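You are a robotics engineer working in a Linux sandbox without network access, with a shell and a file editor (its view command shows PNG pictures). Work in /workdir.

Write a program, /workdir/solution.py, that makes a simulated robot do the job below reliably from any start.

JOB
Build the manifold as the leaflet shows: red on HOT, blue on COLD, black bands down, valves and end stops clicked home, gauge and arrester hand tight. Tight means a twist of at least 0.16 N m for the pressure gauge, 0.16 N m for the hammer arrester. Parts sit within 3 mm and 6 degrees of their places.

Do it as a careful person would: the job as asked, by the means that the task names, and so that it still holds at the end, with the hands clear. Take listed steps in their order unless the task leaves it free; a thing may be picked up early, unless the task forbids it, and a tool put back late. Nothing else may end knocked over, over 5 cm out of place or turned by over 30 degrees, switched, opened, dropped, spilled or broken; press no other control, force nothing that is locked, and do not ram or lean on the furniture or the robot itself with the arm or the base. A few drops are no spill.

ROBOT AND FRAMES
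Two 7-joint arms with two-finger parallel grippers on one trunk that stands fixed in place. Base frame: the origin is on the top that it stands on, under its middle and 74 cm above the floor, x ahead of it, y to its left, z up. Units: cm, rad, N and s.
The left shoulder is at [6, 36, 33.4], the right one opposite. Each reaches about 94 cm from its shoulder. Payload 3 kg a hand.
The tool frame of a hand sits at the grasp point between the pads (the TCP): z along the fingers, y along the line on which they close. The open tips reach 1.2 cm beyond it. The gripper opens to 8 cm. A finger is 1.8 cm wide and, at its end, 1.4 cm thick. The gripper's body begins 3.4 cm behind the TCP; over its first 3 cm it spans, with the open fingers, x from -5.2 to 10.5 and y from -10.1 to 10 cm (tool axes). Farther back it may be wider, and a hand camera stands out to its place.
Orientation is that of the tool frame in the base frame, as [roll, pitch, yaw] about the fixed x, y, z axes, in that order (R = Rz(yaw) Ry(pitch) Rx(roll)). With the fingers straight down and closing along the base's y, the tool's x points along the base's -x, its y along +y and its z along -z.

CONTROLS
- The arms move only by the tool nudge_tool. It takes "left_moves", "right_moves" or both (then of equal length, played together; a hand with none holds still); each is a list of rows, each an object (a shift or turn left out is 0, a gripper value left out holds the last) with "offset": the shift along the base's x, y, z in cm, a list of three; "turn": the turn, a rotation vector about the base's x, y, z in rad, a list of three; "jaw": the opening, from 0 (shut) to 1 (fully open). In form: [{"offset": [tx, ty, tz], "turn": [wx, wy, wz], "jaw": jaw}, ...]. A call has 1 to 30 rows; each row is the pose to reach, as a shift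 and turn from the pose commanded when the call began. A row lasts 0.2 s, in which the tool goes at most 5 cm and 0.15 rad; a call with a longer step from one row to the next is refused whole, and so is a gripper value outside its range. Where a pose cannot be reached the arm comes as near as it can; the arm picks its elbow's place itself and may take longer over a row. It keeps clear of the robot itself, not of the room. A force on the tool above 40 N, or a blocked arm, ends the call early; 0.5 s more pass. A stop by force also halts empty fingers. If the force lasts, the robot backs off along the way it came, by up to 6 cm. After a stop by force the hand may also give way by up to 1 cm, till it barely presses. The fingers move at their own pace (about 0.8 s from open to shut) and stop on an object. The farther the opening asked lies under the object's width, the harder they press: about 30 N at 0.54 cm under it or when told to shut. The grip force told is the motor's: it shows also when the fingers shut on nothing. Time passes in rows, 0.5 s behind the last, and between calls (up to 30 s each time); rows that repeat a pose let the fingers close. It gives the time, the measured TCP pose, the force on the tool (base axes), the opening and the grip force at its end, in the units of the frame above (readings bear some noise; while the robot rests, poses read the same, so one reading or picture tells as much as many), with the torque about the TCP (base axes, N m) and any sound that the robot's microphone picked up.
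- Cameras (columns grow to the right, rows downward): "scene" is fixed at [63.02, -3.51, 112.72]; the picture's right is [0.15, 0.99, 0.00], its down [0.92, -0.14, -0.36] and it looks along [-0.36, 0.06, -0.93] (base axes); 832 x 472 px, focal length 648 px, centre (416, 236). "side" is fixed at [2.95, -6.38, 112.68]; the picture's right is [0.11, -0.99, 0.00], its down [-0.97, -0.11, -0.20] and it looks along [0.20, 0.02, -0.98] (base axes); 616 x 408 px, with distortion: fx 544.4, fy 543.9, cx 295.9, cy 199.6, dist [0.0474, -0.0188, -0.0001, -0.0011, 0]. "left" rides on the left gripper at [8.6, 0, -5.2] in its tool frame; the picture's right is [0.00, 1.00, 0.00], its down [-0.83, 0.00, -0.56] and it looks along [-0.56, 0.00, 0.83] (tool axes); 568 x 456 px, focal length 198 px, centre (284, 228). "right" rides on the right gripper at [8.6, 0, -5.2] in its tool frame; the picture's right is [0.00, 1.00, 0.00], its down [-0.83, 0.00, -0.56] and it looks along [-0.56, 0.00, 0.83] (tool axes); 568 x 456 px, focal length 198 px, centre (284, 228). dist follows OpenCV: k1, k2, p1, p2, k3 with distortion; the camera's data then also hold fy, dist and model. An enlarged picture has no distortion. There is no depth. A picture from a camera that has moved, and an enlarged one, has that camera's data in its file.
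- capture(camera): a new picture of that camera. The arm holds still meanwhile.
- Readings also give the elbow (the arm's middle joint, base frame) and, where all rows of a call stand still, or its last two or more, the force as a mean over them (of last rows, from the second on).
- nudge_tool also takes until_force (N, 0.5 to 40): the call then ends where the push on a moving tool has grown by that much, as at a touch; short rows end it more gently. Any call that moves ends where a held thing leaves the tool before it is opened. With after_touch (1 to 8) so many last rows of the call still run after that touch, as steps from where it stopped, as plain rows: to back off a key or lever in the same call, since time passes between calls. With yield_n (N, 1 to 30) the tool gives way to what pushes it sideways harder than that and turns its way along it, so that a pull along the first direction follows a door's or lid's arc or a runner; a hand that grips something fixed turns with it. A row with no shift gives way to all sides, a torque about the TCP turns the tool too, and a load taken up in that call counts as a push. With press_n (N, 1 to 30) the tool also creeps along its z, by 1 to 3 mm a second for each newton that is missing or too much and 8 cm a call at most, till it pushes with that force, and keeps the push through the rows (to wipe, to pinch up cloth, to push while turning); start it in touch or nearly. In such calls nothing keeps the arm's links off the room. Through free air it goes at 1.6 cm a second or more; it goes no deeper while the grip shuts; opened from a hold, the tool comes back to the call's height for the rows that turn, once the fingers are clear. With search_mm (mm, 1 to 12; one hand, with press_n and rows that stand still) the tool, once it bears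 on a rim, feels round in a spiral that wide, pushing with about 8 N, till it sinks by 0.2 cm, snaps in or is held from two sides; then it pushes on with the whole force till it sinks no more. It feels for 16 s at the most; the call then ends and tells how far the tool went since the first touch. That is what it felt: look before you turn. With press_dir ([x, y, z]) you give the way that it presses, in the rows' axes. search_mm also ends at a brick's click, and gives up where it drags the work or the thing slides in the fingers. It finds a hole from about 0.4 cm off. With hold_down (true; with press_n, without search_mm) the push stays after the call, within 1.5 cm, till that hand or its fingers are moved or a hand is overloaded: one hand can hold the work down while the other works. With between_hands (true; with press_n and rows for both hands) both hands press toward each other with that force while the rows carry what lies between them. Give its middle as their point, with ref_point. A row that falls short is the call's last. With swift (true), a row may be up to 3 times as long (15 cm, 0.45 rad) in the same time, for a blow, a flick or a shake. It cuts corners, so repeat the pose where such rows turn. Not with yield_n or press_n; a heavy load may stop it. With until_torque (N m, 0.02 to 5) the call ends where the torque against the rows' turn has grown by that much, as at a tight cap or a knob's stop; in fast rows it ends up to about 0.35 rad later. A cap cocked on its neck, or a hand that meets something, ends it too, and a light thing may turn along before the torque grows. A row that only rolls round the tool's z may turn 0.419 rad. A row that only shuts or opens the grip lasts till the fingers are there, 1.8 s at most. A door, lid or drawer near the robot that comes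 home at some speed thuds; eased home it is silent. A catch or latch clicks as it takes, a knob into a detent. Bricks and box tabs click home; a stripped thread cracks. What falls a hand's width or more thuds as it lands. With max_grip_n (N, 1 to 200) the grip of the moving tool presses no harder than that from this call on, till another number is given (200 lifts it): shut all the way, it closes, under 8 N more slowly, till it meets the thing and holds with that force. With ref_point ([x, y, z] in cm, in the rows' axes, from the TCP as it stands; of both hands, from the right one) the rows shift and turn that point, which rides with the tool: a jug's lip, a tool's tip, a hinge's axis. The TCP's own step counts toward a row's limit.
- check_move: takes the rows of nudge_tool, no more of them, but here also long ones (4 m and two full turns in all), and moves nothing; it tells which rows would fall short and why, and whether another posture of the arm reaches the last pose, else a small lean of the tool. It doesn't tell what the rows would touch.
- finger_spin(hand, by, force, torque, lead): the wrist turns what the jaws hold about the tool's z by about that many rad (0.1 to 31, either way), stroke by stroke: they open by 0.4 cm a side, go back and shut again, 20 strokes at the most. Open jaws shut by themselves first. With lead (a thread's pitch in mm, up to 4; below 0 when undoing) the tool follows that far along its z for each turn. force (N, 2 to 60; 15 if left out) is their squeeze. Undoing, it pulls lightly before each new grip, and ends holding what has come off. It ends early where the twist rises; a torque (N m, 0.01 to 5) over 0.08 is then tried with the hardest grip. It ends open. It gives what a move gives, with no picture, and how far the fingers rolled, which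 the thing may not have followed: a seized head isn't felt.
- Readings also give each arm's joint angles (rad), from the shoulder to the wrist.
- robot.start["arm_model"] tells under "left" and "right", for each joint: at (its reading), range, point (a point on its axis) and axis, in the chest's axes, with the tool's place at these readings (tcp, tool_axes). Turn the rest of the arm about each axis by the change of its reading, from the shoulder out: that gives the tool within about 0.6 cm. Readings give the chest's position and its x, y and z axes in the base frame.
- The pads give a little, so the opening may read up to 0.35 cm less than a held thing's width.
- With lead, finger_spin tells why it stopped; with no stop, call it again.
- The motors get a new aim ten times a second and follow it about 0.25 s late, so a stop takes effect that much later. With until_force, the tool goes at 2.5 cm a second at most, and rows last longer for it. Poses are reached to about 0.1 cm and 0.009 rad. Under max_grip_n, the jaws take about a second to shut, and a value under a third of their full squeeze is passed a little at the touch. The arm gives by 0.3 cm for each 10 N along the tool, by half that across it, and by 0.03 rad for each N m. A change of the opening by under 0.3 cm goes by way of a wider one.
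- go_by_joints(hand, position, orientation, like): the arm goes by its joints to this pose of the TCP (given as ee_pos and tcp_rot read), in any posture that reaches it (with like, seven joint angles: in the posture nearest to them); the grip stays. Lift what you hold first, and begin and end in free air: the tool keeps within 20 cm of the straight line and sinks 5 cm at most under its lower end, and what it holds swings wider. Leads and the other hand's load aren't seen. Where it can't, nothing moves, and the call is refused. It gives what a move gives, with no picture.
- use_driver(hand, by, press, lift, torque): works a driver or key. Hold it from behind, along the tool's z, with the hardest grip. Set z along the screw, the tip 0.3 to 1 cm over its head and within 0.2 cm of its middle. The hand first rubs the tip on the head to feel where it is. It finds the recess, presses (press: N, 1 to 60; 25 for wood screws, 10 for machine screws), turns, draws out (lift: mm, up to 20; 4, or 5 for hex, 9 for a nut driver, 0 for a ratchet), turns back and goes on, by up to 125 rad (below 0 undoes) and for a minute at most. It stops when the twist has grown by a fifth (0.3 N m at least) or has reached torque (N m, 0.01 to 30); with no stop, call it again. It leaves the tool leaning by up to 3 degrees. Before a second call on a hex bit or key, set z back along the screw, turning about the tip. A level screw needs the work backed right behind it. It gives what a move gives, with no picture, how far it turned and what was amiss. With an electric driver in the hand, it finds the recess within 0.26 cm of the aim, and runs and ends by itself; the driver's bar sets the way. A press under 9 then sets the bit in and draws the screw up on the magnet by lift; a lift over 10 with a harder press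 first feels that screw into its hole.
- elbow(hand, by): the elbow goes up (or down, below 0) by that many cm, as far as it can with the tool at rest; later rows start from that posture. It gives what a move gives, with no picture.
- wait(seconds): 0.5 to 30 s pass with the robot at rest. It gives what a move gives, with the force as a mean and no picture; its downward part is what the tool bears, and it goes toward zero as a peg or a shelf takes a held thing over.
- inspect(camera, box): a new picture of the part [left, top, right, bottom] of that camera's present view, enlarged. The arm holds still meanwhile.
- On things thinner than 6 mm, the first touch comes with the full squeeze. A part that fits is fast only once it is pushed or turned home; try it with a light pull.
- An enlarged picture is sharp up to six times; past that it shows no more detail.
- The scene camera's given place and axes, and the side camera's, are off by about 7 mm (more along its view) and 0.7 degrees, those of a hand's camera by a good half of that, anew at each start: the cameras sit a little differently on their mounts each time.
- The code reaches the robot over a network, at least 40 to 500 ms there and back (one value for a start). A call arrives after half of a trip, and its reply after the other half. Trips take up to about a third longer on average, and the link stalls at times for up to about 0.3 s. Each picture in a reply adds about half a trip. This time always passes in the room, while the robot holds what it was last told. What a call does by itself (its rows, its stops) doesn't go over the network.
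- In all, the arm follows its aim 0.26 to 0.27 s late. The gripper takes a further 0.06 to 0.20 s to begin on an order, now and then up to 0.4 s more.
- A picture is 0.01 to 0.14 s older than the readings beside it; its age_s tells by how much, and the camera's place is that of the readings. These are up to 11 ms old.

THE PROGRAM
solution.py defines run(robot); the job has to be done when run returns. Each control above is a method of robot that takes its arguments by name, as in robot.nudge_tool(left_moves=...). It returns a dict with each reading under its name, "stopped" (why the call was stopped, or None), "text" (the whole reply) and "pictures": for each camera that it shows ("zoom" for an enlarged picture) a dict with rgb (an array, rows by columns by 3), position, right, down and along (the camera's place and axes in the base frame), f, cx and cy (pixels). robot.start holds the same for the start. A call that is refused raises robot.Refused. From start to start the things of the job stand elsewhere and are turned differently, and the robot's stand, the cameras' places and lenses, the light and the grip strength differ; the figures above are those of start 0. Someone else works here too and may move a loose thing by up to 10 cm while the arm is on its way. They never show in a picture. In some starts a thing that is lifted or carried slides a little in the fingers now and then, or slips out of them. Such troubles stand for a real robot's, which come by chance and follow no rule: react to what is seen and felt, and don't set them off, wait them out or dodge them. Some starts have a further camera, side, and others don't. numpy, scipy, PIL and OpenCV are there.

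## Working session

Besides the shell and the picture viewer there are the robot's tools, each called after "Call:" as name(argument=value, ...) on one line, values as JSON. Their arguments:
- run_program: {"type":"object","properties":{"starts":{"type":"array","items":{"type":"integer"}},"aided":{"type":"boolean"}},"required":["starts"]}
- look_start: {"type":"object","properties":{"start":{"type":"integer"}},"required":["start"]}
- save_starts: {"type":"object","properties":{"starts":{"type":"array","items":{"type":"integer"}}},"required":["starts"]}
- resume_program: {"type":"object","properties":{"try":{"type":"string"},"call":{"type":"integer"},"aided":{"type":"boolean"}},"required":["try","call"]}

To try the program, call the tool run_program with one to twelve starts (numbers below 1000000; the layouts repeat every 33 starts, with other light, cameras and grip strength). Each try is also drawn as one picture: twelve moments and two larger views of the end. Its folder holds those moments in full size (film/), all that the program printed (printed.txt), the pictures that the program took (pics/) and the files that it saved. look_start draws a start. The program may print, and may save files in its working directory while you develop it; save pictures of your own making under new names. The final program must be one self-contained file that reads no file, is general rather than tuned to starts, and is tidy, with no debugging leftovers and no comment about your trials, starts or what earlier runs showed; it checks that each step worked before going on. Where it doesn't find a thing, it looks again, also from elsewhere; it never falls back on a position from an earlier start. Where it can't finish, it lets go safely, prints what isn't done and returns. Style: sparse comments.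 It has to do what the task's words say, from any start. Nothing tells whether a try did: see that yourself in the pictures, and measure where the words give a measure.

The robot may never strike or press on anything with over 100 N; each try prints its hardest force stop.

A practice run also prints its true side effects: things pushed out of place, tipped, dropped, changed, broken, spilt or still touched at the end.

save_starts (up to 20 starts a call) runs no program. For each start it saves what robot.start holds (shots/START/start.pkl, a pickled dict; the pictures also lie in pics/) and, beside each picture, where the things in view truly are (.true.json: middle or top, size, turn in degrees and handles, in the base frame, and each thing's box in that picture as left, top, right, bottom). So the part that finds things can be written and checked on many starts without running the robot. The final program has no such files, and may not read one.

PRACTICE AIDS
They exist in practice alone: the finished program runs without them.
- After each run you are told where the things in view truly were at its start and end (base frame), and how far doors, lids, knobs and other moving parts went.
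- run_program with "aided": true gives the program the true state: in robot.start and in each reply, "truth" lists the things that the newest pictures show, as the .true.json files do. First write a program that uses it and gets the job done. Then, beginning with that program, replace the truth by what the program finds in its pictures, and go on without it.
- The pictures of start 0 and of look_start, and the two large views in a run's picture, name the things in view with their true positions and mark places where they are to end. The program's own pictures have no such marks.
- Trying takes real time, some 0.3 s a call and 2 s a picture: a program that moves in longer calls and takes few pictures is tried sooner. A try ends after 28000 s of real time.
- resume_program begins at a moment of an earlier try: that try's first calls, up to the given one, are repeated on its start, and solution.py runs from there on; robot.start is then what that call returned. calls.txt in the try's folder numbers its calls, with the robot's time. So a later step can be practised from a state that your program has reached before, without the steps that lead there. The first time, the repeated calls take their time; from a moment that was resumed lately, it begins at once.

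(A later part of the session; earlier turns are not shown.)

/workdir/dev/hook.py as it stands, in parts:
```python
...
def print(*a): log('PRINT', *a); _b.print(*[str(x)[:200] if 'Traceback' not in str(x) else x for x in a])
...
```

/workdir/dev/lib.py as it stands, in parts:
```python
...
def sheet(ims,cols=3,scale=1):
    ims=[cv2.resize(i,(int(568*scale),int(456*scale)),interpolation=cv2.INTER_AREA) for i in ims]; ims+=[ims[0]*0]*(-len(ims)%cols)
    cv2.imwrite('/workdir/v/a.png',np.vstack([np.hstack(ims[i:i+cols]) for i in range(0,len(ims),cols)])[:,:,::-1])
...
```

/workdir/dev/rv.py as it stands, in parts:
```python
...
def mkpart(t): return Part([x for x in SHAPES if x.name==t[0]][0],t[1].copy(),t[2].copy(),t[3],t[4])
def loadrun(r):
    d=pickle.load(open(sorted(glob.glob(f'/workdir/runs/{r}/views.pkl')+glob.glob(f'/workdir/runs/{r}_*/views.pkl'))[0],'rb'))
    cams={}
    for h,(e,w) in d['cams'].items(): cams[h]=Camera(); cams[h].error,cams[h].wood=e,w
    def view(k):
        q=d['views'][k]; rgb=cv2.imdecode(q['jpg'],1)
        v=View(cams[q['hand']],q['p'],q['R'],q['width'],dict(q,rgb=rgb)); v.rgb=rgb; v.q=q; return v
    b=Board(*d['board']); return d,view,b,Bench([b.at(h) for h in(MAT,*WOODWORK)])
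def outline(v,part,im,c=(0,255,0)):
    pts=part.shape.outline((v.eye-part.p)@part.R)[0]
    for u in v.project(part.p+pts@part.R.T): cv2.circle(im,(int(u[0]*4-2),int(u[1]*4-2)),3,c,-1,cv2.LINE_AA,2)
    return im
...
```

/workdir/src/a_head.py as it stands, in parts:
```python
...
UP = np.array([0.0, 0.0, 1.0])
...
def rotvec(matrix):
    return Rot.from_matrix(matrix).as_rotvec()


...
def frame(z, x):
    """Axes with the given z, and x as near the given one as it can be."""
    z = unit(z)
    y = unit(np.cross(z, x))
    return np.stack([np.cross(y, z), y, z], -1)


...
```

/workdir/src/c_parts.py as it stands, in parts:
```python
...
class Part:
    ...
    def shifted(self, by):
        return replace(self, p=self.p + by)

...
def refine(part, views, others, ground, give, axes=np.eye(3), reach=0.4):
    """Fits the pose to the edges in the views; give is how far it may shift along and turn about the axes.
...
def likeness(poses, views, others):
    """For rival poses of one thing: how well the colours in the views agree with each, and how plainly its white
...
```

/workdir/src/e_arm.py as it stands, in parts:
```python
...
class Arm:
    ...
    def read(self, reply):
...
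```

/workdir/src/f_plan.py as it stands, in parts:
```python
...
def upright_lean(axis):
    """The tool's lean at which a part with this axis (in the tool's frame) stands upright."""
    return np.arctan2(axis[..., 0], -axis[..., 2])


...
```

```bash
cd /workdir; cat src/b_view.py; cat dev/rv.py; cat dev/t_like.py; cat dev/t_hold.py
```

```text
# ---------------------------------------------------------------- pictures

LENS_PLACE = np.array([8.6, 0.0, -5.15])
LENS_AXES = frame([-0.563, 0.0, 0.8265], [0.0, 1.0, 0.0])
BRASS, COPPER, RED, BLUE, WHITE, BLACK, PAINT, BORE, WOOD = range(9)


def ramp(x, low, high):
    return np.clip((x - low) / (high - low), 0, 1)


def chroma(rgb):
    log = np.log(np.float32(rgb) + 12)
    return log[..., :2] - log[..., 1:]


def hand_boxes(width, grow=0.0):
    """The gripper in its tool frame: the fingers, the palm, and then what lies behind the camera."""
    half = width / 2
    finger = [box([-0.9, half, -0.8], [0.9, half + 1.4, 1.2], grow), box([-1.05, half, -3.6], [1.05, half + 2.6, -0.8], grow)]
    return [*finger, *(piece * [1, -1, 1] for piece in finger), box([-2.0, -10.3, -5.5], [2.0, 10.3, -3.5], grow),
            box([-3.1, -10.3, -12], [3.1, 10.3, -5.5], grow), box([-5.3, -1.6, -8.5], [10.8, 1.6, -3.4], grow),
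            box([-4.0, -9.5, -17], [4.0, 9.5, -12], grow), box([-4.5, -4.5, -26], [4.5, 4.5, -12], grow)]


class Camera:
    """A hand camera: the error of its mount and the colour that it gives bare wood."""

    def __init__(self):
        self.error = np.zeros(6)
        self.wood = np.zeros(2)

    def place(self, p, R, error=None):
        error = self.error if error is None else error
        return p + R @ (LENS_PLACE + LENS_AXES @ error[:3]), R @ LENS_AXES @ turn(error[3:])


class View:
    def __init__(self, camera, p, R, width, picture):
        self.camera, self.p, self.R = camera, p, R
        self.f, self.centre = float(picture["f"]), np.float32([picture["cx"], picture["cy"]])
        self.rgb = cv2.GaussianBlur(np.ascontiguousarray(picture["rgb"], np.uint8), (0, 0), 0.6)
        self.settle()
        self.blind = self.cover([p + hull @ R.T for hull in hand_boxes(width, 0.12)[:5]])

    def settle(self):
        self.eye, self.axes = self.camera.place(self.p, self.R)

    @cached_property
    def light(self):
        """How bright wood is in this picture."""
        pixels = self.rgb[::6, ::6].reshape(-1, 3)
        off = np.linalg.norm(chroma(pixels) - self.camera.wood, axis=1)
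        return float(np.median(pixels[off <= max(0.12, np.quantile(off, 0.05)), 1]))

    def materials(self, rgb):
        """How far each pixel looks like brass, copper, red, blue, white, black, or none of them."""
        a, b = np.moveaxis(chroma(rgb) - np.float32(self.camera.wood), -1, 0)
        light = np.log((np.float32(rgb[..., 1]) + 12) / (self.light + 12))
        red, blue = ramp(a - 2 * np.maximum(b, 0), 0.25, 0.45), ramp(-b, 0.27, 0.42)
        brass = ramp(b, 0.1, 0.27) * ramp(b - a, -0.05, 0.1)
        copper = ramp(a, 0.13, 0.25) * ramp(a - b, -0.05, 0.08) * (1 - red)
        white = ramp(-a - b, 0.1, 0.24) * ramp(light, -0.25, 0.1) * (1 - blue)
        black = ramp(-light - 1.2 * (a + b), 0.4, 0.8) * ramp(-light, 0.1, 0.3) * (1 - blue)
        classes = [brass, copper, red, blue, white, black]
        return np.stack(classes + [np.maximum(1 - sum(classes), 0)], -1)

    def project(self, points):
        local = (points - self.eye.astype(points.dtype)) @ self.axes.astype(points.dtype)
        return self.centre + local[..., :2] * (self.f / np.maximum(local[..., 2:], 0.1))

    def onto(self, uv, z):
        """Where the line of sight through a pixel comes down to that height."""
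        ray = self.axes @ np.r_[uv - self.centre, self.f]
        return self.eye + ray * (z - self.eye[2]) / ray[2]

    def trust(self, points):
        """High where the view is sharp and steep enough to tell what stands there."""
        offset = self.eye - points
        distance = np.linalg.norm(offset, axis=-1)
        return np.minimum(self.f / distance / 10, 1) ** 2 * ramp(offset[..., 2] / distance, 0.2, 0.6)

    def sees(self, points):
        return self.shows(self.project(points))

    def cells(self, uv):
        return uv[..., 0].astype(int).clip(0, self.rgb.shape[1] - 1), uv[..., 1].astype(int).clip(0, self.rgb.shape[0] - 1)

    def shows(self, uv):
        """Inside the picture and clear of the hand itself."""
        u, v = self.cells(uv)
        return (u > 0) & (v > 0) & (u < self.rgb.shape[1] - 1) & (v < self.rgb.shape[0] - 1) & ~self.blind[v, u]

    def cover(self, hulls):
        mask = np.zeros(self.rgb.shape[:2], np.uint8)
        for hull in hulls:
            if ((hull - self.eye) @ self.axes[:, 2]).min() > 0.5:
                cv2.fillConvexPoly(mask, cv2.convexHull(np.rint(self.project(hull) - 0.5).astype(np.int32)), 1)
        return mask > 0

    def pixels(self, points):
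        return sample(self.rgb, self.project(points))

    def colours(self, points):
        return self.materials(self.pixels(points)) * self.sees(points)[..., None]


def sample(image, uv):
    flat = (uv.reshape(-1, 2) - 0.5).astype(np.float32)
    count = len(flat)
    flat = np.resize(flat, (count // 500 + 1, 500, 2))
    out = cv2.remap(image, flat, None, cv2.INTER_LINEAR, borderMode=cv2.BORDER_REPLICATE)
    return np.float32(out.reshape(flat.size // 2, -1)[:count]).reshape(uv.shape[:-1] + image.shape[2:])


def plane(low, high, step, z):
    x, y = np.meshgrid(np.arange(low[0], high[0], step), np.arange(low[1], high[1], step), indexing="ij")
    return np.stack([x, y, np.full_like(x, z)], -1)


def ring(inner, outer, step):
    x = np.arange(-int(outer / step), int(outer / step) + 1) * step
    r = np.hypot(*np.meshgrid(x, x))
    kernel = ((r >= inner) & (r <= outer)).astype(np.float32)
    return kernel / kernel.sum()


exec(open('/workdir/dev/lib.py').read())
def mkpart(t): return Part([x for x in SHAPES if x.name==t[0]][0],t[1].copy(),t[2].copy(),t[3],t[4])
def loadrun(r):
    d=pickle.load(open(sorted(glob.glob(f'/workdir/runs/{r}/views.pkl')+glob.glob(f'/workdir/runs/{r}_*/views.pkl'))[0],'rb'))
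    cams={}
    for h,(e,w) in d['cams'].items(): cams[h]=Camera(); cams[h].error,cams[h].wood=e,w
    def view(k):
        q=d['views'][k]; rgb=cv2.imdecode(q['jpg'],1)
        v=View(cams[q['hand']],q['p'],q['R'],q['width'],dict(q,rgb=rgb)); v.rgb=rgb; v.q=q; return v
    b=Board(*d['board']); return d,view,b,Bench([b.at(h) for h in(MAT,*WOODWORK)])
def outline(v,part,im,c=(0,255,0)):
    pts=part.shape.outline((v.eye-part.p)@part.R)[0]
    for u in v.project(part.p+pts@part.R.T): cv2.circle(im,(int(u[0]*4-2),int(u[1]*4-2)),3,c,-1,cv2.LINE_AA,2)
    return im
if __name__=='__main__' and sys.argv[0].endswith('rv.py'):
    d,view,b,ground=loadrun(sys.argv[1]); ims=[]
    for k in sys.argv[4:]:
        v=view(int(k)); im=v.rgb.copy()
        for n in v.q['notes']: outline(v,mkpart(n[1]),im)
        cv2.putText(im,k,(5,25),0,.8,(255,255,0),2); ims.append(im)
    sheet(ims,int(sys.argv[2]),float(sys.argv[3]))
exec(open('/workdir/dev/rv.py').read())
rows={}
for r in sys.argv[1:]:
    d,view,b,ground=loadrun(r)
    for k,q in enumerate(d['views']):
        if r=='029_start4' and k>116: break
        for n in q['notes']:
            if n[0] in('hold','confirm') and n[1][0] in ('riser','end stop','gauge'):
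                p=mkpart(n[1]); v=view(k)
                l,c=likeness([p,p.reversed()],[v],[])
                rows.setdefault((p.shape.name,n[0]),[]).append((r,k,p.match,l[0],c[0],c[1],p.R[2,2]))
for n,r in sorted(rows.items()):
    a=np.array([x[2:] for x in r]); print(n,len(r),'like',np.quantile(a[:,1],[.05,.5,.95]),'contrast',np.quantile(a[:,2],[.05,.5,.95]),np.quantile(a[:,3],[.05,.5,.9]))
    print('     ',*['%s v%d m%.2f L%.2f c%.2f/%.2f z%.1f|'%(x[0][9:],*x[1:]) for x in r if x[3]<.45 or x[5]>.05 or (x[6]<.5 and n[0]!='gauge')][:30])
exec(open('/workdir/dev/rv.py').read())
rows={}
for s in range(11):
    d,view,b,ground=loadrun(f'029_start{s}/'[:-1]+'' ) if False else loadrun(f'029_start{s}')
    for k,q in enumerate(d['views']):
        for n in q['notes']:
            if n[0]=='hold':
                a,bb=mkpart(n[1]).within(q['p'],q['R']),mkpart(n[2]).within(q['p'],q['R'])
                los=unit(bb.middle-LENS_PLACE); perp=np.cross([0,1,0],los); dm=a.middle-bb.middle
                rows.setdefault(a.shape.name,[]).append((s,k,upright_lean(bb.R[:,2]),dm@los,dm@perp,np.degrees(rotvec(a.R@bb.R.T))[1],a.match))
for n,r in rows.items():
    r=np.array(r); print(n,len(r),'los %.2f sd %.2f  perp %.2f sd %.2f  rot %.2f sd %.2f'%tuple(x for c in(3,4,5) for x in(np.median(r[:,c]),r[:,c].std())))
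    for x in r[(abs(r[:,3])>.6)|(abs(r[:,4])>.2)|(abs(r[:,5])>3)|(r[:,6]<.6)]: print('    s%d v%d lean %.2f los %.2f perp %.2f rot %.1f m%.2f'%tuple(x))
```

```bash
cd /workdir; ls runs | tail -15; grep -n "hold v69" runs/029_start5/printed.txt; n=$(grep -n "hold v69" runs/029_start5/printed.txt | cut -d: -f1); sed -n "$((n-4)),$((n+8))p" runs/029_start5/printed.txt | cut -c1-220; python3 dev/rv.py 029_start5 4 0.6 67 68 69 70; ls runs/029_start5
```

```text
028_start8
028_start9
029_start0
029_start1
029_start10
029_start2
029_start3
029_start4
029_start5
029_start6
029_start7
029_start8
029_start9
030_start2
031_start2
83:[536 1010 1351]   hold v69 True d 0.68,-0.00,0.91 -0.00,5.35,0.00 m0.63 y1.66 l0.00
[504 968 1299]   start_in riser 1 on HOT True 0.07,0.04,1.52 F 0.09,0.32,0.50
[514 981 1320]   unload from -0.68,-0.23,10.38 foot 37.13,6.25,11.79
[521 989 1334] GRASP right rris(37.49,-20.48,0.90 m0.94) y1.22 l0.00 cost 0.0 open 2.5
[530 1004 1344]   held rris(0.06,0.00,6.73 ax 0.00,-0.00,-1.00 m0.99) w 1.22
[536 1010 1351]   hold v69 True d 0.68,-0.00,0.91 -0.00,5.35,0.00 m0.63 y1.66 l0.00
[543 1020 1392]   start_in riser 2 on HOT True -0.14,-0.04,1.05 F -0.08,-0.15,-0.31
[555 1035 1412]   unload from 0.20,0.10,-0.15 foot 37.38,-0.81,10.53
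[558 1038 1416] GRASP right rris(37.50,-34.52,0.90 m0.91) y0.87 l0.15 cost 0.5 open 2.5
[566 1050 1423]   held rris(-0.97,-0.00,6.62 ax 0.16,-0.00,-0.99 m0.93) w 1.19
[572 1057 1430]   hold v72 True d 0.03,-0.01,-0.05 0.02,-0.20,0.00 m0.89 y1.58 l0.16
[579 1066 1437]   SEARCH 37.69,-7.68,20.20 0.80,-0.50,0.30
[580 1070 1442]   stopped: stopped in row 11 (right hand): it sank and bears again, or is held from two sides; the commanded pose is now the measured one
[580 1070 1443]   start_in riser 3 on HOT True 0.06,-0.08,0.05 F -1.09,-0.83,5.02
calls.txt
film
film.png
pics
printed.txt
solution.py
views.pkl
```

View /workdir/v/a.png

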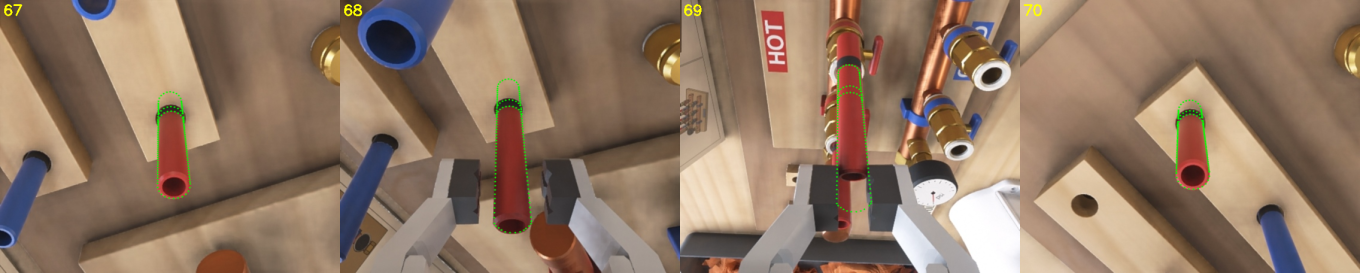

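```bash
cd /workdir; sed -n "88,104p" runs/029_start5/printed.txt | cut -c1-220; sed -n "534,558p" runs/029_start5/calls.txt | cut -c1-260; python3 dev/rv.py 029_start5 3 0.8 69 73 74
```

```text
[572 1057 1430]   hold v72 True d 0.03,-0.01,-0.05 0.02,-0.20,0.00 m0.89 y1.58 l0.16
[579 1066 1437]   SEARCH 37.69,-7.68,20.20 0.80,-0.50,0.30
[580 1070 1442]   stopped: stopped in row 11 (right hand): it sank and bears again, or is held from two sides; the commanded pose is now the measured one
[580 1070 1443]   start_in riser 3 on HOT True 0.06,-0.08,0.05 F -1.09,-0.83,5.02
[582 1072 1447]   unload from -1.98,-1.97,10.73 foot 37.69,-7.80,11.89
[600 1089 1467] inspect v75 riser 1 on HOT True d -0.06,0.05,-0.04 r -0.14,-0.06,-0.00 m0.98 | T -0.02,-0.03,0.05 y-34 t0
[600 1089 1467] inspect v75 riser 2 on HOT False None
[600 1089 1467] inspect v75 riser 3 on HOT True d -0.03,-0.05,-0.01 r -0.14,-0.05,0.00 m0.91 | T 0.00,-0.04,0.05 y-48 t0
[659 1164 1525] search 32.50,-1.48,0.00 60 views 76 12 [0, 0, 0, 4, 6] rris(41.91,-4.00,3.51 ax 0.53,0.85,-0.00 m0.86) missing []
[661 1175 1537] GRASP left rris(41.91,-4.00,3.51 ax 0.53,0.85,-0.00 m0.86) y0.81 l0.30 cost 27.6 open 3.8
[663 1180 1539]   joints left -0.26,0.45,0.84,2.30,-0.06,0.61,1.41 46.93,4.00,12.08 y0.81 l0.30 roll 2.16
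[669 1188 1545]   held rris(6.59,-0.00,2.97 ax -0.96,0.00,-0.29 m0.89) w 1.11
[670 1190 1547]   start_in riser 2 on HOT False 3.23,-1.89,-5.33 F 0.63,-0.61,2.37
[670 1190 1547] set_down
[676 1201 1559]   hold v90 True d 0.16,0.04,0.22 -0.04,-0.90,0.11 m0.93 y-1.31 l0.30
[679 1206 1563]   unload from 0.43,-0.45,0.32 foot 29.44,31.75,1.52
[681 1210 1565]   put rris(29.49,31.79,1.53 ax 0.26,-0.97,0.00 m0.89) y-1.31 l0.31
534 1008.5 s nudge_tool
535 1009.8 s nudge_tool
536 1009.9 s inspect
537 1011.2 s nudge_tool
538 1012.5 s nudge_tool
539 1013.7 s nudge_tool
540 1014.9 s nudge_tool
541 1016.1 s nudge_tool
542 1017.4 s nudge_tool
543 1020.0 s nudge_tool
544 1021.2 s nudge_tool
545 1022.5 s nudge_tool
546 1023.7 s nudge_tool
547 1024.9 s nudge_tool
548 1026.2 s nudge_tool
549 1027.4 s nudge_tool
550 1028.6 s nudge_tool
551 1029.9 s nudge_tool
552 1031.1 s nudge_tool
553 1032.3 s nudge_tool
554 1033.6 s nudge_tool
555 1034.8 s nudge_tool
556 1036.2 s nudge_tool
557 1037.7 s nudge_tool
558 1039.0 s check_move
```

View /workdir/v/a.png

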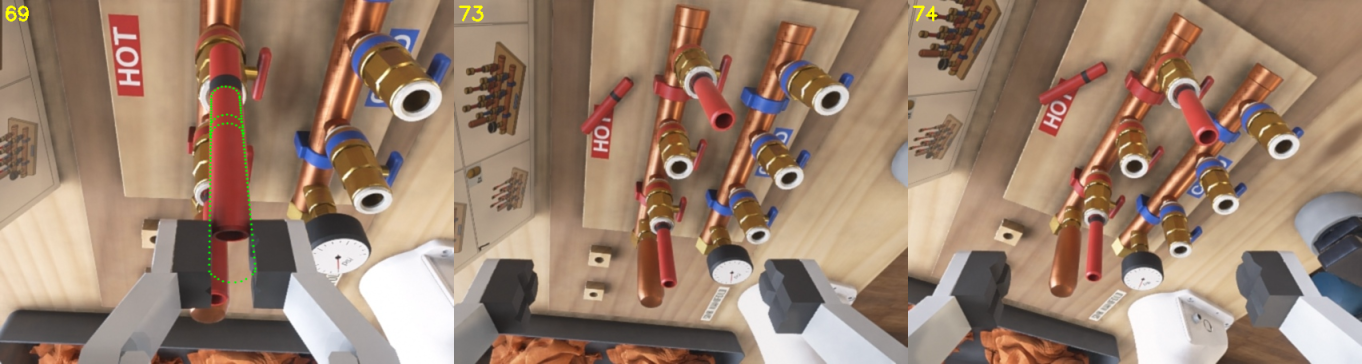

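```bash
cd /workdir
cat > dev/t_hold2.py <<'E'
exec(open('/workdir/dev/rv.py').read())
def measure(part, view, R, give=(0.08,0.03,0.3,0.005,0.05,0.005)):
    axes = frame(R @ (R[2] * [1, 0, 1]), np.cross(R[:,1], UP))
    fits = [refine(part.shifted(-axes[:, 2] * down), [view], [], ground, give, axes, 0.4) for down in (0, 0.6, 1.2, 1.8)]
    L,C = likeness(fits, [view], [])
    sc=[f.match + l + .3*c - 0.1*np.linalg.norm(f.p-part.p) for f,l,c in zip(fits,L,C)]
    k=int(np.argmax(sc)); return fits[k],L[k],C[k],axes,sc
rows={}
for r in sys.argv[1:]:
    d,view,b,ground=loadrun(r)
    for k,q in enumerate(d['views']):
        if r=='029_start4' and k>116: break
        for n in q['notes']:
            if n[0]=='hold':
                old,prior=mkpart(n[1]),mkpart(n[2])
                f,L,C,axes,sc=measure(prior,view(k),q['R'])
                dm=(f.middle-prior.middle)@axes
                rows.setdefault(f.shape.name,[]).append((r,k,dm[0],dm[2],np.degrees(rotvec(f.R@prior.R.T)@axes[:,1]),f.match,L,C,old.match,upright_lean(prior.R[:,2]@q['R']),sc))
for n,r in rows.items():
    a=np.array([x[2:-1] for x in r]); print(n,len(r),'median',np.median(a,0).round(2),'mad',(1.48*np.median(abs(a-np.median(a,0)),0)).round(2),'q05',np.quantile(a[:,3:6],.05,axis=0).round(2))
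    for x,y in zip(r,a):
        if abs(y[0])>.15 or abs(y[1])>.4 or abs(y[2])>3 or y[3]<.7 or y[4]<.4: print('    %s v%d x%.2f z%.2f rot %.1f m%.2f L%.2f c%.2f oldm%.2f lean%.2f'%(x[0][4:],*x[1:-1]),np.round(x[-1],2))
E
time timeout 550 python3 dev/t_hold2.py 029_start{0..10}
```

```text
gauge 13 median [ 0.07 -0.06  0.24  0.93  0.93  0.88  0.93  0.  ] mad [0.03 0.08 0.42 0.02 0.01 0.05 0.03 0.01] q05 [ 0.62  0.83 -0.  ]
    start0 v54 x-0.07 z-0.01 rot 2.6 m0.39 L0.76 c-0.00 oldm0.40 lean-1.32 [1.13 1.13 0.8  0.66]
arrester 10 median [ 0.03 -0.02 -1.28  0.86  0.85 -0.01  0.87  0.  ] mad [0.02 0.05 1.49 0.03 0.03 0.01 0.03 0.  ] q05 [ 0.81  0.81 -0.03]
valve 54 median [-0.01 -0.06 -0.11  0.83  0.55  0.59  0.84  0.45] mad [0.03 0.07 0.43 0.14 0.18 0.16 0.15 0.22] q05 [0.68 0.29 0.18]
    start1 v69 x-0.01 z0.01 rot -0.2 m0.69 L0.68 c0.64 oldm0.69 lean0.29 [1.55 1.54 0.67 0.42]
    start1 v73 x-0.03 z-0.06 rot -0.3 m0.75 L0.37 c0.39 oldm0.76 lean0.60 [1.23 1.07 1.08 0.48]
    start3 v42 x-0.02 z-0.06 rot 0.2 m0.64 L0.61 c0.17 oldm0.63 lean0.15 [1.29 1.29 0.49 0.49]
    start3 v46 x-0.01 z-0.42 rot 1.1 m0.95 L0.72 c0.29 oldm0.94 lean0.00 [1.72 1.72 1.72 0.7 ]
    start3 v62 x-0.02 z-0.07 rot 0.1 m0.67 L0.68 c0.52 oldm0.69 lean0.15 [1.49 1.46 0.68 0.58]
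    start3 v66 x0.00 z-0.04 rot 0.2 m0.89 L0.30 c0.14 oldm0.89 lean0.45 [1.22 1.19 1.08 0.6 ]
    start4 v37 x0.01 z-0.05 rot 0.1 m0.69 L0.69 c0.52 oldm0.68 lean0.14 [1.54 1.53 0.57 0.57]
    start6 v52 x-0.05 z-0.14 rot -0.1 m0.70 L0.50 c0.75 oldm0.73 lean0.44 [1.41 1.34 1.2  0.47]
    start6 v56 x-0.00 z-0.48 rot -0.8 m0.90 L0.41 c0.59 oldm0.92 lean0.59 [1.44 1.44 1.43 1.27]
    start7 v57 x-0.00 z-0.45 rot 1.3 m0.72 L0.49 c0.61 oldm0.74 lean0.45 [1.25 1.34 1.15 0.95]
    start8 v50 x0.00 z-0.03 rot -0.4 m0.68 L0.32 c0.06 oldm0.71 lean0.59 [1.02 0.96 0.85 0.68]
    start8 v70 x-0.03 z-0.10 rot 0.1 m0.69 L0.51 c0.52 oldm0.69 lean0.44 [1.34 1.32 1.   0.52]
    start9 v50 x0.03 z0.03 rot 0.2 m0.69 L0.29 c0.19 oldm0.74 lean0.75 [1.04 0.93 0.85 0.69]
    start10 v50 x0.03 z-0.00 rot -1.7 m0.81 L0.35 c0.37 oldm0.73 lean0.75 [1.26 1.22 0.9  0.9 ]
    start10 v61 x-0.08 z-0.15 rot -0.0 m0.84 L0.29 c0.42 oldm0.77 lean0.59 [1.24 1.14 1.1  1.05]
    start10 v65 x0.00 z-0.02 rot -0.2 m0.78 L0.27 c0.32 oldm0.77 lean0.60 [1.14 1.1  0.92 0.46]
riser 57 median [-0.01 -0.    0.2   0.95  0.97  0.59  0.93 -0.  ] mad [0.01 0.03 0.35 0.03 0.01 0.06 0.05 0.  ] q05 [0.79 0.73 0.49]
    start3 v88 x-0.07 z-0.79 rot 1.0 m0.97 L0.97 c0.51 oldm0.97 lean-0.00 [2.02 2.01 2.   1.34]
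    start3 v94 x-0.06 z-1.22 rot 0.9 m0.91 L0.88 c0.50 oldm0.92 lean-0.00 [1.53 1.81 1.79 1.76]
    start5 v69 x-0.06 z-1.57 rot 3.8 m0.55 L0.74 c-0.06 oldm0.63 lean0.00 [0.9  1.09 1.11 0.97]
    start5 v90 x-0.20 z-0.06 rot -0.5 m0.85 L0.68 c0.48 oldm0.93 lean-1.27 [1.65 1.59 1.45 1.14]
end stop 45 median [ 0.04 -0.06 -0.65  0.89  0.84  0.08  0.94  0.3 ] mad [0.04 0.09 0.98 0.12 0.07 0.21 0.09 0.44] q05 [ 0.63  0.63 -0.07]
    start3 v112 x0.00 z-0.01 rot -0.2 m0.67 L0.79 c-0.00 oldm0.68 lean0.60 [1.45 1.43 0.46 0.3 ]
    start4 v108 x0.00 z-0.04 rot 1.2 m0.53 L0.51 c0.13 oldm0.52 lean-0.76 [ 1.08  0.63  0.21 -0.07]
    start4 v109 x0.03 z0.02 rot -1.4 m0.39 L0.69 c0.00 oldm0.40 lean-0.78 [ 1.04  1.07 -0.04 -0.46]
    start6 v102 x-0.01 z-0.04 rot -0.0 m0.62 L0.77 c-0.00 oldm0.96 lean0.75 [1.38 1.12 0.52 0.29]
    start8 v125 x0.24 z-0.46 rot -0.9 m0.96 L0.90 c0.00 oldm1.00 lean0.76 [1.54 1.79 1.8  0.41]
    start10 v120 x0.20 z-0.52 rot -0.9 m0.95 L0.91 c0.00 oldm1.00 lean0.75 [1.73 1.78 1.8  0.42]
real	0m26.452s
user	0m31.887s
sys	0m1.510s
```

```bash
cd /workdir; for x in "8 125" "10 120" "6 102"; do set -- $x; n=$(grep -n "hold v$2 " runs/029_start$1/printed.txt | cut -d: -f1); sed -n "$((n-3)),$((n+5))p" runs/029_start$1/printed.txt | cut -c1-200; echo; done
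cat > /tmp/s.py <<'E'
exec(open('/workdir/dev/rv.py').read())
ims=[]
for s,k in ((8,125),(10,120),(6,102),(3,112)):
    d,view,b,ground=loadrun(f'029_start{s}'); v=view(k); n=[n for n in v.q['notes'] if n[0]=='hold'][0]
    for c,t in (((0,255,0),n[1]),((255,0,255),n[2])):
        im=v.rgb.copy(); outline(v,mkpart(t),im,c); ims.append(im)
sheet(ims,4,.7)
E
python3 /tmp/s.py
```

```text
[990 1589 2013]    right hand out of re row 1 (row 1: the arm would meet the robot's body; short by 0.4 cm and 0.0 rad) 0.15,0.23,-0.02,2.98,0.53,0.70,-0.07 18.84,-30.98,2.35 y-0.35 l0.76 roll -1.25
[991 1590 2013]    right hand out of re row 1 (row 1: the arm would meet the robot's body; short by 0.3 cm and 0.0 rad) 0.15,0.23,-0.02,2.98,0.53,0.70,-0.07 18.84,-30.98,2.35 y-0.35 l0.76 roll -1.25
[997 1597 2019]   held end(-1.45,-0.00,1.83 ax 0.69,0.00,-0.72 m0.95) w 2.23
[1003 1604 2030]   hold v125 True d -0.18,-0.00,-0.16 -0.00,-3.94,-0.00 m1.00 y0.86 l0.76
[1009 1613 2043]   start_in end stop 3 on COLD True 0.14,-0.13,1.12 F -0.42,-0.06,0.15
[1015 1621 2060]   heard snap
[1015 1621 2060]   unload from -0.11,1.16,4.30 foot 32.99,-8.39,17.90
[1031 1637 2082] inspect v128 end stop 1 on HOT True d -0.08,-0.03,-0.25 r 0.62,0.57,0.00 m0.98 | T -0.09,-0.03,0.00 y-71 t0
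[1031 1637 2082] inspect v128 end stop 2 on HOT True d -0.13,-0.20,0.07 r -0.18,-0.15,0.00 m0.78

[987 1653 1968] GRASP right end(22.46,-40.92,0.90 m0.80) y0.35 l0.75 cost 3.2 open 3.5
[989 1658 1971]   joints right 1.05,0.11,-1.00,2.81,-0.15,0.98,-0.20 27.53,-39.02,8.48 y0.35 l0.74 roll -0.39
[995 1666 1978]   held end(-1.22,-0.00,1.23 ax 0.68,0.00,-0.73 m0.94) w 2.24
[1002 1675 1990]   hold v120 True d -0.51,-0.01,0.18 -0.00,-1.63,-0.00 m1.00 y0.84 l0.75
[1005 1681 1997]   start_in end stop 3 on COLD True 0.03,0.10,1.33 F 0.45,1.39,1.19
[1015 1694 2023]   heard snap
[1015 1694 2023]   unload from 1.81,0.45,7.11 foot 27.75,-8.23,17.33
[1036 1719 2059] inspect v123 end stop 1 on HOT True d 0.05,-0.04,-0.06 r 0.83,-0.77,-0.00 m0.89
[1036 1719 2059] inspect v123 end stop 2 on HOT True d -0.05,-0.08,-0.04 r -0.20,0.42,0.00 m0.71 | T -0.04,-0.09,0.10 y-150 t0

[837 1575 1972]   unload from -0.99,2.12,2.01 foot 27.67,5.43,17.40
[848 1590 2000] GRASP right end(20.97,-41.08,0.90 m0.71) y0.00 l0.75 cost 3.0 open 3.5
[859 1609 2014]   held end(-1.17,0.00,1.34 ax 0.68,-0.00,-0.73 m0.94) w 2.22
[866 1618 2027]   hold v102 True d -0.92,-0.00,0.28 0.00,-1.35,0.00 m0.96 y-0.55 l0.74
[871 1627 2040]   start_in end stop 2 on COLD True 0.06,0.11,1.06 F -0.45,-0.20,-0.28
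[876 1634 2059]   unload from 0.52,-1.00,22.28 foot 28.00,-1.31,18.67
[881 1641 2077]   heard thud
[882 1643 2080]   NOT FAST
[895 1658 2096] inspect v105 end stop 2 on COLD False None
```

View /workdir/v/a.png

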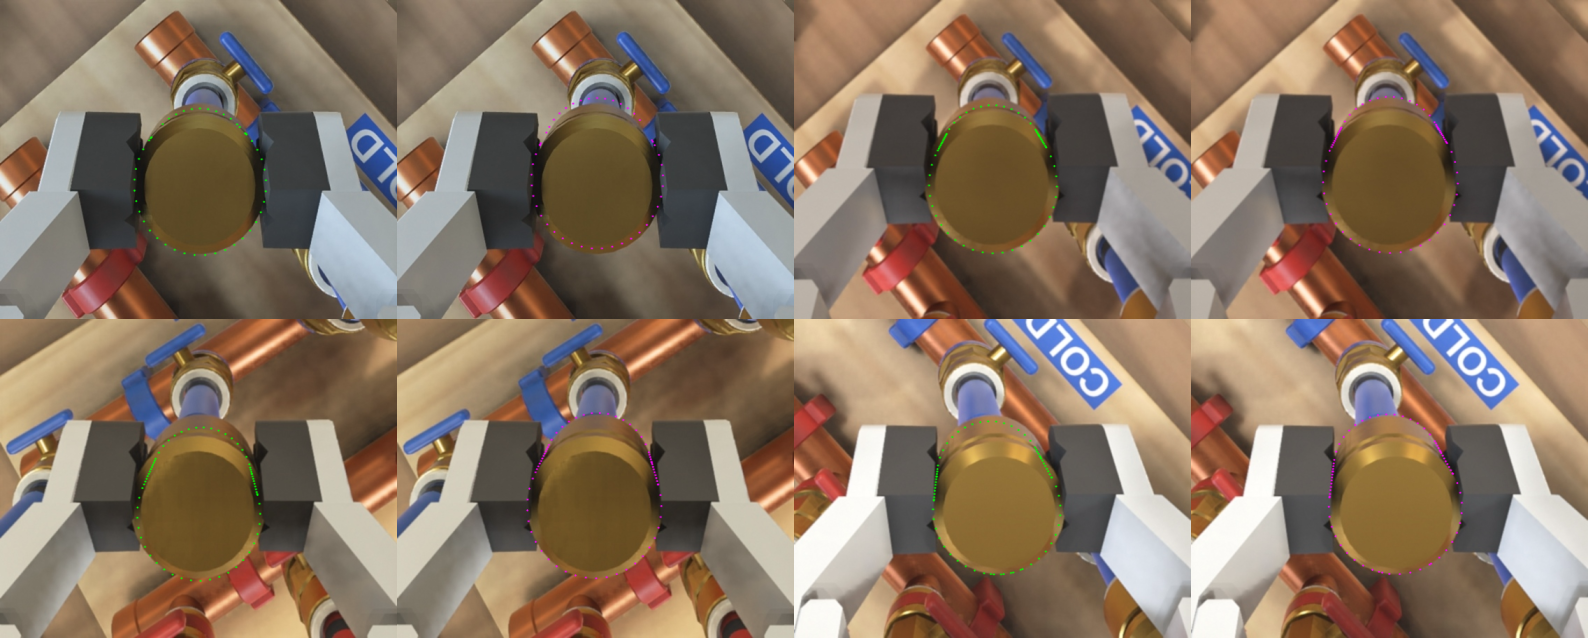

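```bash
cd /workdir; tail -45 solution.py; echo ------; cat runs/031_start2/printed.txt | cut -c1-200 | tail -40
```

```text
                if not todo:
                    break
            else:
                raise Stuck(f"the {todo[0].name} does not stay in its place")

    def finish(self):
        """Puts down whatever is still held and takes the hands away."""
        if self.arm.held:
            try:
                self.set_down(self.steps[-1][0])
            except (Setback, Stuck) as trouble:
                print(trouble)
        for arm in self.arms:
            self.park(arm)


def grounded(part):
    """The part, put on the table, the mat or the woodwork if it stands that close to one."""
    lowest = min(part.p[2], part.top[2])
    gap = min((level - lowest for level in (0, MAT_TOP, 2.8)), key=abs)
    return part.shifted(UP * gap) if part.standing and abs(gap) < 0.45 else part


def run(robot):
    job = Job(robot)
    for stage in (job.build, job.finish):
        try:
            stage()
        except (Setback, Stuck, robot.Refused) as trouble:
            print(f"Stopped: {trouble}")
    undone = [seat.name for seat in job.seats if not seat.fast or seat.error() > 1] if job.steps else ["the whole manifold"]
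    print(f"Not done: {', '.join(undone)}" if undone else "The manifold is built.")

def run(robot):
    a=Arm(robot,'left'); np.set_printoptions(precision=2,suppress=True)
    def st(t): print(t,a.p,a.force,a.moment,a.width,a.stopped[:60],a.heard)
    st('start')
    for k in range(4):
        a.move(a.p+np.clip(a.force*[.015,.015,0],-.2,.2),rest=2)
    st('unloaded')
    for k in range(6):
        a.move(rest=5,press_n=3,press_dir=[0,0,-1]); z=a.p[2]
        a.move(R=turn(-UP*(0.0 if k==0 else 0.15 if k<3 else .6))@a.R,rest=2,press_n=3,press_dir=[0,0,-1]); st('turn')
        a.move(a.p+UP*.35,pace=.1,rest=2); st(' pull')
        a.move(a.p-UP*.3,pace=.1,rest=2)
------
start [32.74 12.88 12.4 ] [-3.  -0.8  0.1] [-0.05  0.09 -0.02] 4.78 stopped in row 7 (left hand): the force on the tool changed  
unloaded [32.73 12.91 12.43] [-0.08  0.07 -0.86] [ 0.02 -0.03  0.01] 4.78  
turn [32.69 12.91 12.13] [-3.64  1.37  3.51] [-0.05  0.62  0.03] 4.82  
 pull [32.64 13.01 12.19] [-1.88  1.12 -4.42] [-0.17  0.23  0.02] 4.82  
turn [32.68 12.92 12.17] [-2.42  5.52  0.73] [0.11 0.02 0.04] 4.81  
 pull [32.74 12.89 12.37] [-1.77  2.46 -1.14] [0.1  0.08 0.01] 4.81  
turn [32.66 12.9  12.11] [-4.63  8.62  3.74] [ 0.03 -0.46 -0.06] 4.8  
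 pull [32.68 12.93 12.21] [-2.15  3.76 -8.53] [ 0.08  0.02 -0.01] 4.79  
turn [32.65 12.88 12.08] [-3.89  5.02  1.76] [0.19 0.04 0.02] 4.8  
 pull [32.57 12.84 12.12] [  0.33   0.16 -10.67] [0.25 0.13 0.  ] 4.8  
turn [32.6  12.86 12.07] [-7.38  5.68  1.94] [-0.07  0.07  0.01] 4.8  
 pull [32.58 12.82 12.13] [-2.19  4.2  -8.61] [ 0.06  0.01 -0.01] 4.79  
turn [32.64 12.84 12.05] [-3.69  6.49  2.82] [0.04 0.03 0.01] 4.8  
 pull [32.57 12.78 12.1 ] [-2.92  5.84 -7.28] [ 0.   -0.02  0.06] 4.8  
```

```bash
cd /workdir; sed -n "104,135p" runs/029_start5/printed.txt | cut -c1-230; echo; grep -n "cannot follow" runs/029_start1/printed.txt | head -4 | cut -c1-260;  grep -n "GRASP\|Stopped" runs/029_start1/printed.txt | tail -5 | cut -c1-200
```

```text
[681 1210 1565]   put rris(29.49,31.79,1.53 ax 0.26,-0.97,0.00 m0.89) y-1.31 l0.31
[682 1210 1572] GRASP left rris(29.49,31.79,1.53 ax 0.26,-0.97,0.00 m0.89) y-1.31 l0.50 cost 10.3 open 2.5
[692 1227 1579]   held rris(2.97,0.00,2.91 ax -0.86,-0.00,-0.51 m0.92) w 1.15
[693 1229 1581]   start_in riser 2 on HOT False -7.88,32.73,-7.37 F 0.13,-1.01,1.97
[693 1229 1581] set_down
[699 1235 1587]   hold v93 True d -0.22,-0.00,0.34 0.00,-0.27,-0.00 m0.94 y-1.31 l0.54
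[702 1240 1590]   unload from -0.64,-0.35,-1.06 foot 29.49,33.86,1.48
[705 1244 1593]   put rris(29.49,33.79,1.53 ax 0.26,-0.97,0.00 m0.92) y-1.31 l0.54
[706 1244 1596] GRASP left rris(29.49,33.79,1.53 ax 0.26,-0.97,0.00 m0.92) y-1.31 l0.50 cost 10.2 open 2.5
[710 1251 1598]   joints left -0.28,-0.04,0.84,2.83,-0.44,0.76,-0.37 31.91,24.74,9.54 y-1.31 l0.50 roll 0.04
[717 1260 1604]   held rris(4.30,-0.00,3.61 ax -0.87,-0.00,-0.49 m0.88) w 1.11
[724 1270 1612]   hold v96 True d 0.03,-0.03,0.03 0.05,-0.50,-0.09 m0.96 y3.01 l-1.05
[731 1280 1619]   SEARCH 38.18,-0.86,19.11 -0.20,0.20,-0.60
[732 1298 1649]   start_in riser 2 on HOT True -0.02,0.10,-0.21 F 0.03,-0.64,7.27
[733 1300 1651]   unload from -2.25,-1.26,14.16 foot 37.31,-0.66,11.63
[753 1322 1670] inspect v99 riser 1 on HOT True d -0.04,-0.03,-0.05 r 0.29,-0.72,-0.00 m0.94 | T -0.02,-0.03,0.05 y-34 t0
[753 1322 1670] inspect v99 riser 2 on HOT True d -0.01,0.08,-0.07 r -0.21,0.05,0.00 m0.95 | T -0.01,0.07,0.05 y-80 t0
[753 1322 1670] inspect v99 riser 3 on HOT True d -0.03,-0.04,-0.02 r 0.50,0.02,-0.00 m0.99 | T 0.00,-0.04,0.05 y-48 t0
[758 1331 1676] GRASP right bris(45.03,-27.49,0.90 m0.97) y0.96 l0.00 cost 0.8 open 2.5
[766 1344 1684]   held bris(-0.07,0.00,6.71 ax -0.00,-0.00,-1.00 m0.97) w 1.18
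[772 1352 1691]   hold v102 True d 0.00,0.00,0.04 -0.01,0.34,0.00 m0.98 y1.84 l-0.00
[779 1363 1699]   start_in riser 1 on COLD True 0.01,0.11,1.49 F -1.05,0.20,0.28
[789 1375 1721]   unload from -0.71,-0.24,11.03 foot 27.48,5.96,11.77
[795 1382 1752] GRASP right bris(45.00,-20.53,0.90 m0.97) y1.13 l0.00 cost 0.0 open 2.5
[803 1395 1782]   held bris(-0.03,-0.00,6.65 ax 0.00,-0.00,-1.00 m0.98) w 1.2
[809 1402 1789]   hold v105 True d 0.03,-0.02,-0.03 0.08,-0.12,0.00 m0.89 y1.76 l0.00
[816 1412 1796]   start_in riser 2 on COLD True 0.01,-0.07,1.24 F 0.01,0.06,0.14
[824 1422 1810]   unload from -0.48,-1.50,11.80 foot 27.75,-1.12,11.87
[829 1428 1818] GRASP right bris(37.54,-27.49,0.90 m0.96) y1.05 l0.00 cost 0.3 open 2.5
[837 1440 1826]   held bris(0.00,0.00,6.67 ax -0.00,0.00,-1.00 m0.98) w 1.2
[843 1446 1832]   hold v108 True d 0.01,-0.02,0.01 0.05,0.43,-0.00 m0.87 y1.66 l-0.01
[850 1456 1841]   start_in riser 3 on COLD True 0.07,-0.06,1.12 F -0.53,0.45,0.09

140:[917 1841 2137]   cannot follow left 4.13,-19.05,1.75 y-2.44 l0.15 roll -0.02 ['row 3, 4, 5 (row 3: the arm would meet the other arm; short by 1.6 cm and 0.052 rad; no clear posture reaches '] 0.32,-0.55,-0.53,2.24,-0.27,1.39,-0.10
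141:[918 1841 2138]   cannot follow left 4.13,-19.05,1.75 y-2.36 l0.15 roll 0.07 ['row 3, 4, 5 (row 3: the arm would meet the other arm; short by 1.8 cm and 0.052 rad; no clear posture reaches '] 0.32,-0.55,-0.53,2.24,-0.27,1.39,-0.10
142:[919 1841 2140]   cannot follow left 4.13,-19.05,1.75 y-2.27 l0.15 roll 0.15 ['row 3, 4, 5 (row 3: the arm would meet the other arm; short by 2.0 cm and 0.052 rad; no clear posture reaches '] 0.32,-0.55,-0.53,2.24,-0.27,1.39,-0.10
143:[920 1841 2141]   cannot follow left 4.13,-19.05,1.75 y-2.18 l0.15 roll 0.23 ['row 3, 4, 5 (row 3: the arm would meet the other arm; short by 2.1 cm and 0.052 rad; no clear posture reaches '] 0.32,-0.55,-0.53,2.24,-0.27,1.39,-0.10
119:[788 1628 1891] GRASP right end(49.83,-34.07,0.90 m0.71) y0.09 l0.00 cost 0.6 open 3.5
125:[823 1684 1966] GRASP right end(48.29,-18.26,0.90 m0.75) y0.70 l0.00 cost 1.6 open 3.5
131:[853 1734 2026] GRASP right end(29.00,-27.45,0.90 m0.81) y1.13 l0.45 cost 1.7 open 3.5
134:[879 1777 2062] GRASP right end(26.71,-32.72,0.90 m0.84) y0.52 l0.60 cost 2.3 open 3.5
265:Stopped: no end stop is in sight and in reach
```

```bash
cd /workdir; cat dev/dry.py; cat dev/kin.py | head -60
```

```text
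exec(open('/workdir/dev/rv.py').read())
class Dry:
    Refused=ValueError
    def __init__(s):
        s.start=dict(FakeRobot.start); s.st=dict(s.start); s.n=0; s.grip=0
    def nudge_tool(s,**k):
        h='left' if 'left_moves' in k else 'right'; r=k[h+'_moves'][-1]; st=s.st=dict(s.st); s.n+=1
        st[h+'_ee_pos']=np.add(st[h+'_ee_pos'],r['offset']); st[h+'_contact_force']=[0,0,0]; st[h+'_joint angles']=[0]*7
        st[h+'_tcp_rot']=(Rot.from_rotvec(r['turn'])*Rot.from_euler('xyz',st[h+'_tcp_rot'])).as_euler('xyz')
        if 'jaw' in r: st[h+'_width']=r['jaw']*8 or s.grip
        return st
    def check_move(s,**k): return {}
    def finger_spin(s,**k): return dict(s.st,stopped='twist')
Arm.look=lambda *a:None
def _f(v): return ','.join('%.1f'%x for x in np.ravel(v))
class DJ(Job):
    def find_jig(s): return []
    def survey(s,views=()): pass
    def confirm(s,p,v): return p
    def check_hold(s): return True
    def track(s,*a): pass
    def inspect(s,seats): pass
    def is_tight(s): return True
    def take_hold(s,g):
        s.robot.grip=GRIPS[g.part.shape].width; p=g.part
        if g.cost>6 or s.loud: print('   %s(%s%s) %s %.1f'%(p.shape.name[:3],_f(p.middle),'' if p.upright else ' ax '+_f(p.R[:,2]),g.arm.name[0],g.cost),yl(g.R),_f(p.within(g.p,g.R).at(GRIPS[p.shape].height)),'mg %.2f'%g.arm.margin(hand_points(g.opening),g.p[None],g.R[None])[0],end='')
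        s.loud=s.shown=g.cost>6 or s.loud; s.loud=False
        Job.take_hold(s,g)
    def set_down(s,seat):
        Job.set_down(s,seat); p=s.loose[-1]; print(' -> put',_f(p.middle),'' if p.upright else _f(p.R[:,2]),yl(s.arm.R)); s.loud=True
    def start_in(s,seat):
        r=Job.start_in(s,seat)
        if r and s.shown: print(' -> in',seat.name,yl(s.arm.R))
        return r
def setup(name):
    if name.isdigit():
        c=pickle.load(open(f'/workdir/dev/cal{name}.pkl','rb')); b=Board(c['board'][0]*[1,1,0],0); ps=[grounded(p) for p in parts_of(int(name))]
        fixed=[b.at(MAT)]+[b.at(w) for w in WOODWORK+TRAY]+all_hulls(b.fittings())+find_leaflet(load(int(name))[2],b)
    else:
        d=pickle.load(open(glob.glob(f'/workdir/runs/{name}/views.pkl')[0],'rb')); b=Board(*d['board']); fixed=d['fixed']; ps=[mkpart(t) for t in d.get('first',d['loose'])]
    j=DJ(Dry()); j.board,j.steps,j.fixed,j.loose,j.loud=b,leaflet_steps(b),fixed,[p for p in ps if p.middle[1]>-44],False
    j.ground=Bench([b.at(h) for h in(MAT,*WOODWORK)])
    return j
if sys.argv[0].endswith('dry.py'):
  for name in sys.argv[1:]:
    j=setup(name); t=time.time()
    try: j.build(); r='ok'
    except (Stuck,Setback) as e: r='STUCK %s; left %s'%(e,[_f(p.middle) for p in j.loose][:3])
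    print(name,r,'%d calls %.0f s'%(j.robot.n,time.time()-t),flush=True)
class Chain:
    def __init__(s, model, origin):
        s.at=np.array(model['at']); s.lo,s.hi=np.array(model['range']).T
        s.pt=np.array(model['point'])+origin; s.ax=np.array(model['axis']); s.ax/=np.linalg.norm(s.ax,axis=1)[:,None]
        s.tcp=np.array(model['tcp'])+origin; s.R=np.array(model['tool_axes']).T
    def fk(s,q):
        n=len(q); R=np.tile(np.eye(3),(n,1,1)); t=np.zeros((n,3)); P=[];A=[]
        for j in range(7):
            p=R@s.pt[j]+t; a=R@s.ax[j]; P.append(p);A.append(a)
            Q=Rot.from_rotvec(a*(q[:,j]-s.at[j])[:,None]).as_matrix()
            R=Q@R; t=np.einsum('nij,nj->ni',Q,t-p)+p
        return R@s.tcp+t,R@s.R,np.stack(P,1),np.stack(A,1)
    def ik(s,p,R,q,it=40,m=0.06):
        q=np.array(q,float)
        for i in range(it):
            t,Q,P,A=s.fk(q)
            e=np.c_[(p-t)/20,Rot.from_matrix(R@Q.transpose(0,2,1)).as_rotvec()]
            J=np.concatenate([np.cross(A,t[:,None]-P)/20,A],2).transpose(0,2,1)
            for k in range(2):
                d=np.einsum('nij,ni->nj',J,np.linalg.solve(J@J.transpose(0,2,1)+0.003*np.eye(6),e[...,None])[...,0])
                if k==0: J=J*~(((q<=s.lo+m)&(d<0))|((q>=s.hi-m)&(d>0)))[:,None,:]
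            q=np.clip(q+d*np.minimum(1,0.4/(abs(d).max(1,keepdims=True)+1e-9)),s.lo+m,s.hi-m)
        return q,np.linalg.norm(e,axis=1)<0.005
def grasp(yaw,lean): return down(yaw)*Rot.from_rotvec([0,lean,0])
```

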